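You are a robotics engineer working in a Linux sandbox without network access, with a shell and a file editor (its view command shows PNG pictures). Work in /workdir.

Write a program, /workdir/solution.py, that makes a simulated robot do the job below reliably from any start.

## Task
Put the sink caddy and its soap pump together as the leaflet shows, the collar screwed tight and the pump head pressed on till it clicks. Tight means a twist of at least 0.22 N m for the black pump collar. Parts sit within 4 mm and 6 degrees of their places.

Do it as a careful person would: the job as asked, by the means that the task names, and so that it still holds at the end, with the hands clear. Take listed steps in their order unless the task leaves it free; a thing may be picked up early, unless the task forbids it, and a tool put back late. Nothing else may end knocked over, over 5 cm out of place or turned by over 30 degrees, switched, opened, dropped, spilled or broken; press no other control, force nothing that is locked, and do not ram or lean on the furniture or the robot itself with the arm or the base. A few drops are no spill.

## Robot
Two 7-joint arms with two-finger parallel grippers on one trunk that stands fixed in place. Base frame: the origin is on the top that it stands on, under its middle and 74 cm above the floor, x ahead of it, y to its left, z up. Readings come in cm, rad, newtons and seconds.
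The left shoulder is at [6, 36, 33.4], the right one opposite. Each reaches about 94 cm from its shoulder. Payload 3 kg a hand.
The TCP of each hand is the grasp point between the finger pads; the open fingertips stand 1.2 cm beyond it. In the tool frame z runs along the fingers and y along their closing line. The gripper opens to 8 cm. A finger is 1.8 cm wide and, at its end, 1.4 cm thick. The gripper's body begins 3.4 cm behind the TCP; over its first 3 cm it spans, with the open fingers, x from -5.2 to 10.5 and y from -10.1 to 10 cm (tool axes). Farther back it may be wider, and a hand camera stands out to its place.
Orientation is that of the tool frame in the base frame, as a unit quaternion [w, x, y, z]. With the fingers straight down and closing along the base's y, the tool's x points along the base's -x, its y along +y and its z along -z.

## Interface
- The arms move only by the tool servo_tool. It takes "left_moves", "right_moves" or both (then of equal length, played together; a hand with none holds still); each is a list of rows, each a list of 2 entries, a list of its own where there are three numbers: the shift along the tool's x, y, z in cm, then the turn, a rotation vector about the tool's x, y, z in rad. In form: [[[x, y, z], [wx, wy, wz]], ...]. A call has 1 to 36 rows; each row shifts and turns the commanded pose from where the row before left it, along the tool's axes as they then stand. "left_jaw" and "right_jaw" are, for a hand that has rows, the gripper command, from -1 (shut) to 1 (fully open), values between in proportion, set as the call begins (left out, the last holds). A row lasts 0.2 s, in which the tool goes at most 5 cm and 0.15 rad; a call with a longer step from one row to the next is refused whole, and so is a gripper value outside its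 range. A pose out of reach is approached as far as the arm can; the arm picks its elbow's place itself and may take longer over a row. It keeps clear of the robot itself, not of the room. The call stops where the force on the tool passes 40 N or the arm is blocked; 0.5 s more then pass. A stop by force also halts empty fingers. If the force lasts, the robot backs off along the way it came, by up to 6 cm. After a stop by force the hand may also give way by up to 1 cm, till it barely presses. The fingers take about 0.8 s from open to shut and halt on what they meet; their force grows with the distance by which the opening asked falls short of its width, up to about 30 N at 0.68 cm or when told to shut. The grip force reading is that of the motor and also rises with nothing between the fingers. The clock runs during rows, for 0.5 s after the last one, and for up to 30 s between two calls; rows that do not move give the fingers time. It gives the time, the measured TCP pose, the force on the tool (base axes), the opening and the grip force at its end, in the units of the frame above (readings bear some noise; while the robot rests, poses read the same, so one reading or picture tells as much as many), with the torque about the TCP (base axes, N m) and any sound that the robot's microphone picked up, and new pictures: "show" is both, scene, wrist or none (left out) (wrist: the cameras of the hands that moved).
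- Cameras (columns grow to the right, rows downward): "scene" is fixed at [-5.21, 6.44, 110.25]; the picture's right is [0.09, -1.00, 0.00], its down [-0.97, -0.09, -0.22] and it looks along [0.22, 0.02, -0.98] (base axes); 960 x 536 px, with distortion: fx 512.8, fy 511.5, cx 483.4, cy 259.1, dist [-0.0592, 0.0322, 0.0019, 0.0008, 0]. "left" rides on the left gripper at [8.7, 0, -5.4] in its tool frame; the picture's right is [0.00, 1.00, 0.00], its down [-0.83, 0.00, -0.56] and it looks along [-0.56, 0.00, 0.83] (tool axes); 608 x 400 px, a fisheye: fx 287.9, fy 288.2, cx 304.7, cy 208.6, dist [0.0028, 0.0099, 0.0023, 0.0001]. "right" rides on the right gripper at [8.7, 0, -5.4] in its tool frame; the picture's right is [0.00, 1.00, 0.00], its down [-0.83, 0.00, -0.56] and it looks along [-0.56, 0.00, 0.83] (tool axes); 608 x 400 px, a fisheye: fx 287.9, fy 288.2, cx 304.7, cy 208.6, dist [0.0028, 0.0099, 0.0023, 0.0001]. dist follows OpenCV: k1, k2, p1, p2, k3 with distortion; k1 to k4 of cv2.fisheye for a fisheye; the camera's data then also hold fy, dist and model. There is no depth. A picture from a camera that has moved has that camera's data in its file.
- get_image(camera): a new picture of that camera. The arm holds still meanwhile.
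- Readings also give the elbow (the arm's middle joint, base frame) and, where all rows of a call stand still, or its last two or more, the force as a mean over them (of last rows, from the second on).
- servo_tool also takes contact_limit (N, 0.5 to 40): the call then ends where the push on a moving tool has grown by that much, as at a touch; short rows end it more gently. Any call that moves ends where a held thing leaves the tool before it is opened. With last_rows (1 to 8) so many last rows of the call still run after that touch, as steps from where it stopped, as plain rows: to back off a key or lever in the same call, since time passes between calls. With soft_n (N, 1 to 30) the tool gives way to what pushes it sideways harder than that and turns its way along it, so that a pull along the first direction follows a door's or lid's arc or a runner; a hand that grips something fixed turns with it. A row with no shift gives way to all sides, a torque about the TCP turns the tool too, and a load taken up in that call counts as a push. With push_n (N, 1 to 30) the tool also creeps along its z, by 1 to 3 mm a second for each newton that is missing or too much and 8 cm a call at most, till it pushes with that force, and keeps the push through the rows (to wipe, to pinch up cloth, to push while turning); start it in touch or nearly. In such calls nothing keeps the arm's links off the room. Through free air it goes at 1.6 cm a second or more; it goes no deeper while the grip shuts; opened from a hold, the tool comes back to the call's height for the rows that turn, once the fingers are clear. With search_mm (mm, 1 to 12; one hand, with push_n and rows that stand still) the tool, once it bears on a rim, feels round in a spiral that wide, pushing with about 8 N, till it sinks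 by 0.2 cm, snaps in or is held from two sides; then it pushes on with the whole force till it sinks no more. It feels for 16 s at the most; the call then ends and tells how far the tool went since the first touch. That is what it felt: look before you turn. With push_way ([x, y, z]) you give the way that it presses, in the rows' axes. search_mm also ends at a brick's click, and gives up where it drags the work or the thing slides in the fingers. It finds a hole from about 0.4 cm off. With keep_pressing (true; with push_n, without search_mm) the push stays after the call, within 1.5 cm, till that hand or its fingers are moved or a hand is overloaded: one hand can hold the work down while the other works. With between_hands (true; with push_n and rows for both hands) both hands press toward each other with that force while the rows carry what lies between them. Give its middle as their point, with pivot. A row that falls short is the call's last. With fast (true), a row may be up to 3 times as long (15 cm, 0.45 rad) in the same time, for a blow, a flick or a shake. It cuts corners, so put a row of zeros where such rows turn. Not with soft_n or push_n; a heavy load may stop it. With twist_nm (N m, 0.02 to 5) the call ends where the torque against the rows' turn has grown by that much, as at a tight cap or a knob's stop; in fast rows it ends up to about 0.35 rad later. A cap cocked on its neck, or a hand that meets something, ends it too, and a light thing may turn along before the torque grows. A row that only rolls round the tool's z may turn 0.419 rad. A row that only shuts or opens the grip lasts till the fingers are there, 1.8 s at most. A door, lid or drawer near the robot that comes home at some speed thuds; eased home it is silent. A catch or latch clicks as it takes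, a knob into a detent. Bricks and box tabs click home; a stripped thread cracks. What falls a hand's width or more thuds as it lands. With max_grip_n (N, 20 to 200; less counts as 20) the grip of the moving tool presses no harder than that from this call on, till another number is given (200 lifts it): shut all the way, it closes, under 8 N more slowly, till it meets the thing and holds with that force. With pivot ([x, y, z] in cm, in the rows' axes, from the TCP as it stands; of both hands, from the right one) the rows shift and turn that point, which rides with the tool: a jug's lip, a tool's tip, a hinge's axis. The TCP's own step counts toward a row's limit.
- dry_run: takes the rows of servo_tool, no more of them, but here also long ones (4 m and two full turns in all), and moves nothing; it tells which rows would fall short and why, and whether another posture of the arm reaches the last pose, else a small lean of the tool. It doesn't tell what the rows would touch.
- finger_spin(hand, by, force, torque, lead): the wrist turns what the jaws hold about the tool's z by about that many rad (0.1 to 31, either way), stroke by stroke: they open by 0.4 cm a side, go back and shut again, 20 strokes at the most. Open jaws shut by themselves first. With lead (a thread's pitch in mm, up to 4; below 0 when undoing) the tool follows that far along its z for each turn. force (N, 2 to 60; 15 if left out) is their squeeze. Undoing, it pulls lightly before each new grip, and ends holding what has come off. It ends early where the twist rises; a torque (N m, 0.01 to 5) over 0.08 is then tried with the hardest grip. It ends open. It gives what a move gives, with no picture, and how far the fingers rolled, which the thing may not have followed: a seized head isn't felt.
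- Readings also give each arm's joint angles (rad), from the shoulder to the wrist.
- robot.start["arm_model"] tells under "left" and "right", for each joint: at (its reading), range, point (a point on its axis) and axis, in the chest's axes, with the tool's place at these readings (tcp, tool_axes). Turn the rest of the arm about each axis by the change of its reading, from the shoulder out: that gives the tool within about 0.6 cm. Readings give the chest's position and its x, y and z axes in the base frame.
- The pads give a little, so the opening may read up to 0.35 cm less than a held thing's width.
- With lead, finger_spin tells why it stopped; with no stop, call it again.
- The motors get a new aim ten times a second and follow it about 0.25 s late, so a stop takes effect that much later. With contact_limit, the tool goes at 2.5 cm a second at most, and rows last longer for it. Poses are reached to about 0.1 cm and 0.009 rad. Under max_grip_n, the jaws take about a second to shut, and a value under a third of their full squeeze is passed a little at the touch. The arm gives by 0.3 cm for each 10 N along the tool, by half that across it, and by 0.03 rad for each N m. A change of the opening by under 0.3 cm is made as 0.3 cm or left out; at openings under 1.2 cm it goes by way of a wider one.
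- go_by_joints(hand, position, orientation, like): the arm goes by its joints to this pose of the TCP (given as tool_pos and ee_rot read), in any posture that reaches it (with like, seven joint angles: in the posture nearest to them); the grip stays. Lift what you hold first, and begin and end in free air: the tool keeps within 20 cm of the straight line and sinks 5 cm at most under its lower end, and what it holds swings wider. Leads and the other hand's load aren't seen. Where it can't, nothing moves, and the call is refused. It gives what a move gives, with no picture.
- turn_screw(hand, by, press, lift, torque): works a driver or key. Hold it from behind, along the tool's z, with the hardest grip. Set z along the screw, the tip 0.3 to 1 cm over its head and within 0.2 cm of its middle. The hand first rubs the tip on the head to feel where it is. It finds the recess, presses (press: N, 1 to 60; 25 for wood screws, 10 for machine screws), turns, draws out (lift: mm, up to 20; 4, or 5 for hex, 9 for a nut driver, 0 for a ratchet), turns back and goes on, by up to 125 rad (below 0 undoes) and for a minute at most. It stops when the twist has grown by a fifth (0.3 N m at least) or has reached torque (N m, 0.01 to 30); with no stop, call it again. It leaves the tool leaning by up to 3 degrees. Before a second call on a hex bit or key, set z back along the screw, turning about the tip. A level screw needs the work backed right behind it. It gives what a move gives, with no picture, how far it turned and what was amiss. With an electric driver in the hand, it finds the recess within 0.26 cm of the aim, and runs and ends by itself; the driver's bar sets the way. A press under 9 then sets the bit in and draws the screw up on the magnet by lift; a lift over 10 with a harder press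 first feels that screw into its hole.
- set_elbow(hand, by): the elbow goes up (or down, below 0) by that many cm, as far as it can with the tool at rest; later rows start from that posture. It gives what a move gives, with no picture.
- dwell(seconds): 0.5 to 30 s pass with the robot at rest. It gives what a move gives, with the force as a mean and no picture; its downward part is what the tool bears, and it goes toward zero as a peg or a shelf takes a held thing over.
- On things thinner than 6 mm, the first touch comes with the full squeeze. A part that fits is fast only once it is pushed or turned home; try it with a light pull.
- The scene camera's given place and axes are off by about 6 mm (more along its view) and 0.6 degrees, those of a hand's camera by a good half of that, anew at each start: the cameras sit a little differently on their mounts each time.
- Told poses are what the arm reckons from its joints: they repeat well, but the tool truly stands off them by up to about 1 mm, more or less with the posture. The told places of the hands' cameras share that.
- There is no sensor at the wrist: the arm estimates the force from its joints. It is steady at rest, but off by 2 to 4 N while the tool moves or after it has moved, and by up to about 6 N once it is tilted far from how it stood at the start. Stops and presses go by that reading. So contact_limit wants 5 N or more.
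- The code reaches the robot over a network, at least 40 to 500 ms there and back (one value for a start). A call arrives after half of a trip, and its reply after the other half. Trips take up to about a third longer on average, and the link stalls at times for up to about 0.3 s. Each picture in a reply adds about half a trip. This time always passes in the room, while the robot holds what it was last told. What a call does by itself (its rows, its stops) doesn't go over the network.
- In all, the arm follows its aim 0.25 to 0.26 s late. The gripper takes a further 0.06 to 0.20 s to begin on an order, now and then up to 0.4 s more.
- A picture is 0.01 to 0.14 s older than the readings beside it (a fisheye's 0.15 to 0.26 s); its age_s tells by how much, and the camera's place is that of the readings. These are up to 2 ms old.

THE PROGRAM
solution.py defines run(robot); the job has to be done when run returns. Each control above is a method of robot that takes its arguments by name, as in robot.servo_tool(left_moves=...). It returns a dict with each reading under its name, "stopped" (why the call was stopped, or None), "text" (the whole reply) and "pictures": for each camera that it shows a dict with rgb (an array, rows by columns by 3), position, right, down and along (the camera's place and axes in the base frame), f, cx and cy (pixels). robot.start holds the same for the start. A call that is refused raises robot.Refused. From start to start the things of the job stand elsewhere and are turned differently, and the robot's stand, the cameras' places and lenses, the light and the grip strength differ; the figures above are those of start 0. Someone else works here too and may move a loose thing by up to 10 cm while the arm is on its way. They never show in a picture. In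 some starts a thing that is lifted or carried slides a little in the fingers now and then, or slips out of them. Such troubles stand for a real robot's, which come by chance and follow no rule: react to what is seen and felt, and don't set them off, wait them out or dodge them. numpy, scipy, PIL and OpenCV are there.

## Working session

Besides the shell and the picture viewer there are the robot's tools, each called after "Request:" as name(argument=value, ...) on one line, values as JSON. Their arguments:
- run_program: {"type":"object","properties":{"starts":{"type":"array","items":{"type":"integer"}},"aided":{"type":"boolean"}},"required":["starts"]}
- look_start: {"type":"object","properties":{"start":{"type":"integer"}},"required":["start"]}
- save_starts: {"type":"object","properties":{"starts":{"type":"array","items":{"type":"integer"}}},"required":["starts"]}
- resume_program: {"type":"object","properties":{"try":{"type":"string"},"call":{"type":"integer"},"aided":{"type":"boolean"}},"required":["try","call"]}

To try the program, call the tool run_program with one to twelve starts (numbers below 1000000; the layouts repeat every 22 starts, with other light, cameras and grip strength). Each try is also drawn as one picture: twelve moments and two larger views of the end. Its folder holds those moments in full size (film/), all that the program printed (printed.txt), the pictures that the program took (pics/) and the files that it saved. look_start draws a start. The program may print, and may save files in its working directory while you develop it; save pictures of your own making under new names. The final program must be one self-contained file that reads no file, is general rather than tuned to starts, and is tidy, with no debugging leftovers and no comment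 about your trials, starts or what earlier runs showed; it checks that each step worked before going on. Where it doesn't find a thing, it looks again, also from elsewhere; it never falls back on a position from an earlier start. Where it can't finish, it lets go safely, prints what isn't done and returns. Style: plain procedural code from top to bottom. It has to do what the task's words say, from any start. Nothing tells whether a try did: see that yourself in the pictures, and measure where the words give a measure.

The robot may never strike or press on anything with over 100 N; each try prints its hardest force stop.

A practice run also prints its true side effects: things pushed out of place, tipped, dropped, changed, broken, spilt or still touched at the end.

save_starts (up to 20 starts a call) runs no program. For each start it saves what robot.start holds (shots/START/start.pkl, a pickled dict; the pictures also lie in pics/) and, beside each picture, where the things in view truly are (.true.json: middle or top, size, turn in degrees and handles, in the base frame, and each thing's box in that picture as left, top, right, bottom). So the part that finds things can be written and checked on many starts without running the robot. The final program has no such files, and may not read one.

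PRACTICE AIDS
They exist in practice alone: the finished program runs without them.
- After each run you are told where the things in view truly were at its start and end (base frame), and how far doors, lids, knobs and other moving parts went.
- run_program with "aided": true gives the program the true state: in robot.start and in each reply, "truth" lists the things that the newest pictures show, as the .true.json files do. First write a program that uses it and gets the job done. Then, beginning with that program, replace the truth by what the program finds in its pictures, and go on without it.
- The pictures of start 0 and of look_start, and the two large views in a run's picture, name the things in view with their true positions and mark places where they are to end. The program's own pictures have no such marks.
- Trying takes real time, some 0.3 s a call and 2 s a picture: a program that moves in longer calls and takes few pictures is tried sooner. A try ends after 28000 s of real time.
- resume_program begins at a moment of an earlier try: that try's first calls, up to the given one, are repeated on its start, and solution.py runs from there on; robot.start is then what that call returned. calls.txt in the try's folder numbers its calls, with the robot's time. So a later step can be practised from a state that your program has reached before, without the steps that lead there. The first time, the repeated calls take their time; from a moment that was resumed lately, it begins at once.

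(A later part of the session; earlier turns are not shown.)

View /tmp/a.png

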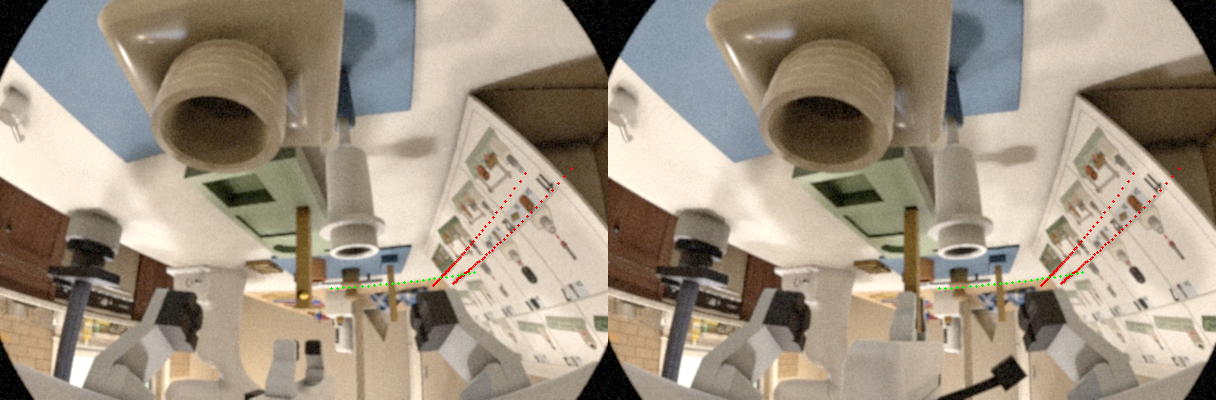

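```bash
cd /workdir; wc -l src/*; cat modes.json; ls runs | tail -20
```

```text
    77 src/10_geometry.py
    83 src/20_shapes.py
   106 src/22_models.py
   119 src/30_camera.py
   173 src/35_fit.py
   300 src/40_see.py
   214 src/50_arm.py
   223 src/60_motion.py
    93 src/65_watch.py
   180 src/70_plan.py
   157 src/75_stock.py
   264 src/80_handle.py
   178 src/85_places.py
   301 src/90_steps.py
  2468 total
{"max":7,"cap":1700,"94":"caddy","101":"caddy","96":"pump","100":"pump"}
018_start46
018_start47
018_start52
018_start55
018_start60
018_start65
019_start51
019_start53
019_start56
019_start58
019_start59
019_start61
019_start64
019_start66
019_start67
019_start69
020_start100
020_start101
020_start94
020_start96
```

```bash
cd /workdir; cat src/75_stock* src/60_motion*
```

```text
# ---------------------------------------------------------------- keeping track of the things

PUMP = ('bottle', 'barrel', 'ball', 'spring', 'plunger', 'collar', 'head')
CADDY = ('post 1', 'post 2', 'rail', 'grid', 'cup', 'stone', 'brush')
ORDER = PUMP + CADDY
CLEAREST_FIRST = ('barrel', 'post 1', 'post 2', 'rail', 'cup', 'grid', 'brush', 'stone', 'collar', 'spring', 'plunger', 'bottle', 'head', 'ball')
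# What the left hand's camera looks at, from the base's middle (x, y, bearing, slope, distance); the right one mirrors it.
TOUR = ((-14, 31, 180, 78, 32), (-2, 38, 90, 55, 38), (10, 31, 0, 65, 34), (17, 18, -35, 55, 34),
        (-8, 16, -120, 65, 32), (0, 0, -90, 55, 28), (0, 0, 0, 75, 28), (0, 0, 70, 60, 28))
STEADY = [0.04] * 3 + [0.001] * 3
UNSURE = [0.12] * 3 + [0.002] * 3


def hands_for(spot):
    return HANDS if spot[1] > 0 else HANDS[::-1]


def nudges(views, spread):
    return [loosen([view], 'nudge', np.zeros(3), spread) for view in views]


def rise(height):
    """Keep the hands above this height from now on."""
    for hand in HANDS:
        lowest = moved(tool_now(hand), box_corners(*hand_boxes(gap_now(hand))))[:, 2].min()
        way = [shift(Z * up) @ world.aims[hand] for up in np.linspace(0, height + 1 - lowest, 8)]
        if lowest < height and hand_room(way, gap_now(hand), around(hand))[1:].min() > 0.5:
            servo(hand, way[-1:], 2.0)
    world.floor = height


def survey():
    """Views of the whole table."""
    views = []
    for hand, side in zip(HANDS, (1, -1)):
        park(OTHER[hand])
        for x, y, bearing, slope, far in TOUR:
            views += glance(hand, world.origin + [x, side * y, 1], from_bearing(side * bearing, slope), distances=(far, far + 6), content=0)
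    park(HANDS[1])
    return views


def look_round(name, spot, distances, count):
    """Views of the spot from different sides."""
    views = []
    for hand in hands_for(spot):
        if not views and not held_by(hand):
            if not held_by(OTHER[hand]):
                park(OTHER[hand])
            for _ in range(count):
                views += glance(hand, spot, from_afresh(views, spot), distances=distances, ignore=[name], content=0)
    return views


def look_closely(thing):
    """The thing as it is found in views from near."""
    world.things[thing.name], world.floor = thing, world.lowest
    views = look_round(thing.name, middle_of(thing), tuple(max(far, 4 * thing.shape.radius) for far in (17, 21, 26)), 2)
    return search(thing.name, views, middle_of(thing), 1 + thing.shape.radius, thing.pose) if views else variant(thing, belief=0.0)


def find(name):
    """Look for a thing afresh, first round where it was and then all over the table; every find is looked at from near."""
    best = variant(world.things[name], belief=0.0)
    spot, world.decoys = middle_of(best) * [1, 1, 0], []
    for reach in (14, 60, 60):
        world.things.pop(name, None)
        rise(max(world.lowest, min(14, 2 * best.shape.radius + 2)))
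        views = survey() if reach > 20 else look_round(name, spot + Z * 2, (28, 34), 3)
        for _ in range(3 if views else 0):
            thing = search(name, views, world.origin if reach > 20 else spot, reach)
            if thing.belief < 0.15:
                break
            world.decoys.append((name, middle_of(thing)))
            decoys, world.decoys = world.decoys, []
            best = max(best, look_closely(thing), key=lambda find: find.belief)
            world.decoys = decoys
            if best.belief > (0.42 if reach < 20 else 0.32):
                world.things[name], world.decoys = variant(best, checked=True), []
                return world.things[name]
    world.things[name], world.floor, world.decoys = variant(best, belief=0.0), world.lowest, []
    raise Trouble(f'the {name} is not to be found')


def find_base():
    """A first idea of where the base is: from the fixed camera or, failing that, from the hands'."""
    ahead = np.array([32.0, 0, 0])
    views = [take_view('scene')]
    for hand in (*HANDS, None):
        base = search('base', views, ahead, 30)
        if base.belief > 0.3:
            return base
        if hand:
            views = [view for view in views if view.hand] + glance(hand, ahead, from_bearing(0, 75), distances=(42, 48))
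            park(hand)
    raise Trouble('the base is not to be found')


def find_plates(views):
    """Find the base and the boards, and learn from them how the hands' cameras sit on their mounts."""
    things, support = world.things, {name: 0.0 for name in LEVELS}
    for _ in range(2):
        for name, side, reach in (('base', 0, 6), ('pump board', 30, 18), ('caddy board', -30, 18)):
            if support[name] < 0.55:
                things[name] = search(name, views, world.origin + Y * side, reach, things['base'].pose if name == 'base' else None)
        plates = [things[name] for name in LEVELS]
        loose = [loosen_thing(plate, [1, 1, 0.03, 0.001, 0.001, 0.03]) for plate in plates]
        loose += [loosen([world.mounts], hand, world.lenses[hand][:3, 3], [0.3] * 3 + [0.006] * 3) for hand in HANDS]
        adjust(plates, views, loose + nudges(views, STEADY), (8, 5, 3, 2))
        support = {plate.name: edge_support(plate, views)[0] for plate in plates}
        note('plates', *[(t.name, middle_of(t), round(support[t.name], 2), tr(t.name)) for t in plates])  # DEV
        if min(support.values()) > 0.55:
            return
    if min(support.values()) < 0.25:
        raise Trouble('the base and the boards are not clear to see')


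def take_stock():
    """Find everything."""
    things = world.things
    for hand in HANDS[::-1]:
        park(hand)
    things['base'] = find_base()
    world.origin, world.floor, world.lowest = things['base'].pose[:3, 3] * [1, 1, 0], 15.0, 15.0
    views = survey()
    find_plates(views)
    world.origin = things['base'].pose[:3, 3] * [1, 1, 0]
    leaflet, spot = make_thing('leaflet', np.eye(4)), world.origin + X * 30
    chosen = [view for side in (-15, 15) for view in best_views(views, spot + [-8, side, 3], 3)]
    prepare(leaflet, chosen)
    if match_at(leaflet, chosen, rest_poses(leaflet, spot), square(14, 0.5)) > 0.3:
        things['leaflet'] = leaflet
    note('leaflet', 'leaflet' in things, middle_of(leaflet), edge_support(leaflet, chosen), tr('leaflet'))  # DEV
    for name in CLEAREST_FIRST:
        things[name] = search(name, views, things[BOARDS[name in CADDY]].pose[:3, 3], 32)
    del views, chosen
    for name in CLEAREST_FIRST:
        if things[name].belief < (0.48 if name == 'ball' else 0.3):
            with suppress(Trouble):
                find(name)
    world.floor = world.lowest = 0.0


def follow_base(views):
    """The base is loose: find where it has slid to, with all that is built on it."""
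    base = world.things['base']
    before, was = base.pose, edge_support(base, views)
    adjust([base], views, [loosen_thing(base, [0.4, 0.4, 0.001, 0.0001, 0.0001, 0.02])] + nudges(views, STEADY), (10, 6, 4, 2.5, 1.5))
    support, length = edge_support(base, views)
    note('base', middle_of(base), turn_of(base.pose)[2] / DEG, was[0], support, length, tr('base'))  # DEV
    if support < 0.3 and length > 200:
        found = search('base', views, before[:3, 3], 12)
        world.things['base'], base.pose = base, found.pose if found.belief > 0.35 else before
    for name in world.built:
        world.things[name].pose = base.pose @ inverse(before) @ world.things[name].pose


# ---------------------------------------------------------------- moving

def joints_now(hand):
    return np.array(world.reply[hand + '_joint angles'])


def tool_now(hand):
    pose = shift(world.reply[hand + '_tool_pos'])
    pose[:3, :3] = Rotation.from_quat(np.roll(world.reply[hand + '_ee_rot'], -1)).as_matrix()
    return pose


def gap_now(hand):
    return world.reply[hand + '_finger_gap']


def force_now(hand):
    return np.array(world.reply[hand + '_contact_force'])


def held_by(hand):
    return [thing for thing in world.things.values() if thing.hand == hand]


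def load_of(hand):
    """Points, in the tool's axes, on what the hand holds."""
    return next((moved(thing.pose, thing.rough.cloud[::3]) for thing in held_by(hand)), None)


def around(hand):
    """The obstacles that this hand has to keep clear of."""
    return obstacles([thing.name for thing in held_by(hand)])


def take_in(reply):
    world.reply = reply
    world.heard += str(reply.get('heard') or '')


def row_between(a, b):
    step = inverse(a) @ b
    return [step[:3, 3].tolist(), turn_of(step).tolist()]


def servo(hand, goals, step=3.0, still=0, **options):
    """Straight moves of the tool through the goals; returns why it stopped short, or None."""
    poses = [world.aims[hand]]
    for goal in goals:
        start = poses[-1]
        count = pieces(max(np.linalg.norm(goal[:3, 3] - start[:3, 3]) / step,
                           np.linalg.norm(turn_of(inverse(start) @ goal)) / 0.12), 1)
        poses += [blend(start, goal, (k + 1) / count) for k in range(count)]
    poses += poses[-1:] * still
    if 'jaw' in options:
        options[hand + '_jaw'] = options.pop('jaw')
    for first in range(0, len(poses) - 1, 36):
        part = poses[first:first + 37]
        rows = [row_between(a, b) for a, b in zip(part, part[1:])]
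        take_in(world.robot.servo_tool(**{hand + '_moves': rows}, **options))
        guided = 'push_n' in options or 'soft_n' in options
        world.aims[hand] = tool_now(hand) if world.reply['stopped'] or guided else part[-1]
        if world.reply['stopped']:
            return world.reply['stopped']
    return None


def glide(hand, goals, step=1.0, **options):
    """Straight moves that have to arrive, with nothing in their way."""
    stop = servo(hand, goals, step, **options)
    for last in (False, True):
        miss = inverse(tool_now(hand)) @ goals[-1]
        if not stop and np.linalg.norm(miss[:3, 3]) < 0.3 and np.linalg.norm(turn_of(miss)) < 0.04:
            return
        world.aims[hand] = tool_now(hand)
        note('glide missed', hand, stop, miss[:3, 3], turn_of(miss), joints_now(hand), dev_text())  # DEV
        if stop or last:
            world.troubles.append((hand, goals[-1]))
            raise Trouble(f"the {hand} hand did not arrive ({stop or 'out of reach'})")
        stop = servo(hand, goals[-1:], step, **options)


def joint_line(a, b):
    return np.linspace(a, b, pieces(np.abs(b - a).max(), 0.05) + 1)


def route_room(hand, a, b, tree):
    """The least room along the joints' straight way from a to b, beyond what is asked for there."""
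    line = joint_line(a, b)
    room = arm_room(hand, line, tree)
    if room.min() < min(0, room[0] - 0.3):
        return -1.0
    tools = tool_poses(hand, line)
    room = hand_room(tools, gap_now(hand), tree, load_of(hand))
    if held_by(hand):
        others = ball_places(OTHER[hand], joints_now(OTHER[hand]))[0]
        apart = [(cdist(moved(tool, load_of(hand)[::4]), others) - world.arms[OTHER[hand]].radius).min() for tool in tools]
        room = np.minimum(room, apart)
    gone = np.linalg.norm(tools[:, :3, 3] - tools[0, :3, 3], axis=1) + 10 * np.abs(line - a).max(axis=1)
    left = np.linalg.norm(tools[:, :3, 3] - tools[-1, :3, 3], axis=1) + 10 * np.abs(line - b).max(axis=1)
    asked = np.minimum(2.5, np.minimum(room[0] - 0.25 + 0.1 * gone, room[-1] - 0.25 + 0.1 * left))
    return (room - asked).min()


def find_route(hand, goal, tree):
    """Postures that lead from where the arm is to the goal through free air (None: no way was found)."""
    start = joints_now(hand)
    if route_room(hand, start, goal, tree) >= 0:
        return [goal]
    arm, nodes = world.arms[hand], [start, goal]
    for joints in (start, (start + goal) / 2, goal):
        tool = tool_poses(hand, joints)[0]
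        outward = unit((tool[:3, 3] - arm.point[0]) * [1, 1, 0])
        lifted = [shift(Z * up + outward * out) @ tool for up, out in ((5, 0), (12, 0), (22, 0), (12, 10), (12, -10), (22, 16))]
        found, reached = solve_joints(hand, np.array(lifted), joints, 25)
        nodes += list(found[reached])
    tried = {(0, 1): False}
    for spreads in ((0.25, 0.5), (0.15, 0.4, 0.8), (0.3, 0.6, 1.0)):
        for spread in spreads:
            part = np.clip(world.random.uniform(-0.3, 1.3, (36, 1)), 0, 1)
            extra = start * part + goal * (1 - part) + world.random.normal(0, spread, (36, 7))
            extra = np.clip(extra - np.array([0, 1, 0, 1, 0, 0, 0]) * min(spread, 0.4), arm.low + 0.1, arm.high - 0.1)
            free = (arm_room(hand, extra, tree) > 1) & (hand_room(tool_poses(hand, extra), gap_now(hand), tree, load_of(hand)) > 3)
            nodes += list(extra[free])
        length = cdist(nodes, nodes) ** 1.2 + 0.5
        for (i, j), free in tried.items():
            length[i, j] = length[i, j] * 0.7 if free else np.inf
        for _ in range(150):
            before = dijkstra(length, indices=0, return_predecessors=True)[1]
            if before[1] < 0:
                break
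            way = [1]
            while way[0] != 0:
                way.insert(0, before[way[0]])
            for i, j in zip(way, way[1:]):
                if (i, j) not in tried:
                    tried[i, j] = route_room(hand, nodes[i], nodes[j], tree) >= 0
                    length[i, j] = length[i, j] * 0.7 if tried[i, j] else np.inf
                if not tried[i, j]:
                    break
            else:
                return [nodes[k] for k in way[1:]]
    return None


def go_leg(hand, joints, goal=None, tries=4):
    """One straight move of the joints: in halves where the tool would swing wide, in part by rows where it is refused."""
    start = joints_now(hand)
    tools = tool_poses(hand, joint_line(start, joints))
    places = tools[:, :3, 3]
    straight = np.linspace(places[0], places[-1], len(places))
    if np.linalg.norm(places - straight, axis=1).max() > 14 or places[:, 2].min() < straight[:, 2].min() - 3.5:
        go_leg(hand, (start + joints) / 2)
        return go_leg(hand, joints, goal)
    goal = tools[-1] if goal is None else goal
    try:
        take_in(world.robot.go_by_joints(hand=hand, position=goal[:3, 3].tolist(), like=joints.tolist(),
                                         orientation=np.roll(Rotation.from_matrix(goal[:3, :3]).as_quat(), 1).tolist()))
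        world.aims[hand] = tool_now(hand) if world.reply['stopped'] else goal
    except world.robot.Refused as refusal:
        if tries == 0 or route_room(hand, start, joints, around(hand)) < -0.5:
            raise Trouble(f'the {hand} arm refused a move ({refusal})')
        if servo(hand, tools[2:len(tools) // tries + 2:2] if tries > 1 else [*tools[2::2], goal]) is None and tries > 1:
            return go_leg(hand, joints, goal, tries - 1)
    if world.reply['stopped']:
        raise Trouble(f"the {hand} arm was stopped ({world.reply['stopped']})")


def travel(hand, goal, joints, first=True):
    """Take the tool through free air to the goal, which the arm reaches with these joint angles."""
    legs = find_route(hand, joints, around(hand))
    if legs is None and first and not world.parked[OTHER[hand]] and not held_by(OTHER[hand]):
        park(OTHER[hand], False)
        legs = find_route(hand, joints, around(hand))
    world.troubles.append((hand, goal))
    if legs is None:
        raise Trouble(f'no free way for the {hand} arm')
    world.parked[hand] = False
    for leg in legs[:-1]:
        go_leg(hand, leg)
    go_leg(hand, joints, goal)
    if np.linalg.norm((tool_now(hand) - goal)[:3, 3]) > 0.3:
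        world.aims[hand] = tool_now(hand)
        glide(hand, [goal])
    world.troubles.pop()


def park(hand, first=True):
    if not world.parked[hand]:
        rest = world.arms[hand].rest
        travel(hand, tool_poses(hand, rest)[0], rest, first)
        world.parked[hand] = True


def make_way(hand, joints):
    """Park the other arm if it is near any of these postures."""
    if not held_by(OTHER[hand]) and arms_apart(hand, ball_places(hand, joints), joints_now(OTHER[hand])).min() < 2:
        park(OTHER[hand])


def set_jaws(hand, gap, **options):
    if gap == 0 or abs(gap_now(hand) - gap) > 0.25:
        servo(hand, [], still=1, jaw=float(np.clip(gap / 4 - 1, -1, 1)), **options)


def take_view(camera):
    view = make_view(world.robot.get_image(camera=camera)['pictures'][camera], camera if camera in HANDS else None)
    dev_view(view)  # DEV
    return view


def wake(robot):
    world.robot, world.reply, world.things, world.random = robot, robot.start, {}, np.random.default_rng(1)
    world.arms = {hand: make_arm(hand, robot.start) for hand in HANDS}
    world.aims = {hand: tool_now(hand) for hand in HANDS}
    world.lenses = {hand: inverse(tool_now(hand)) @ told_camera(robot.start['pictures'][hand]) for hand in HANDS}
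    world.mounts = {hand: np.eye(4) for hand in HANDS}
    world.whites = {camera: [] for camera in (None, *HANDS)}
    world.samples = {hand: variant(make_view(robot.start['pictures'][hand], hand), slopes=None) for hand in HANDS}
    world.parked, world.heard = {hand: False for hand in HANDS}, ''
    world.troubles, world.doubts, world.decoys, world.built = [], [], [], []
    world.origin, world.floor, world.lowest = np.array([28.0, -5.0, 0.0]), 26.0, 26.0
```

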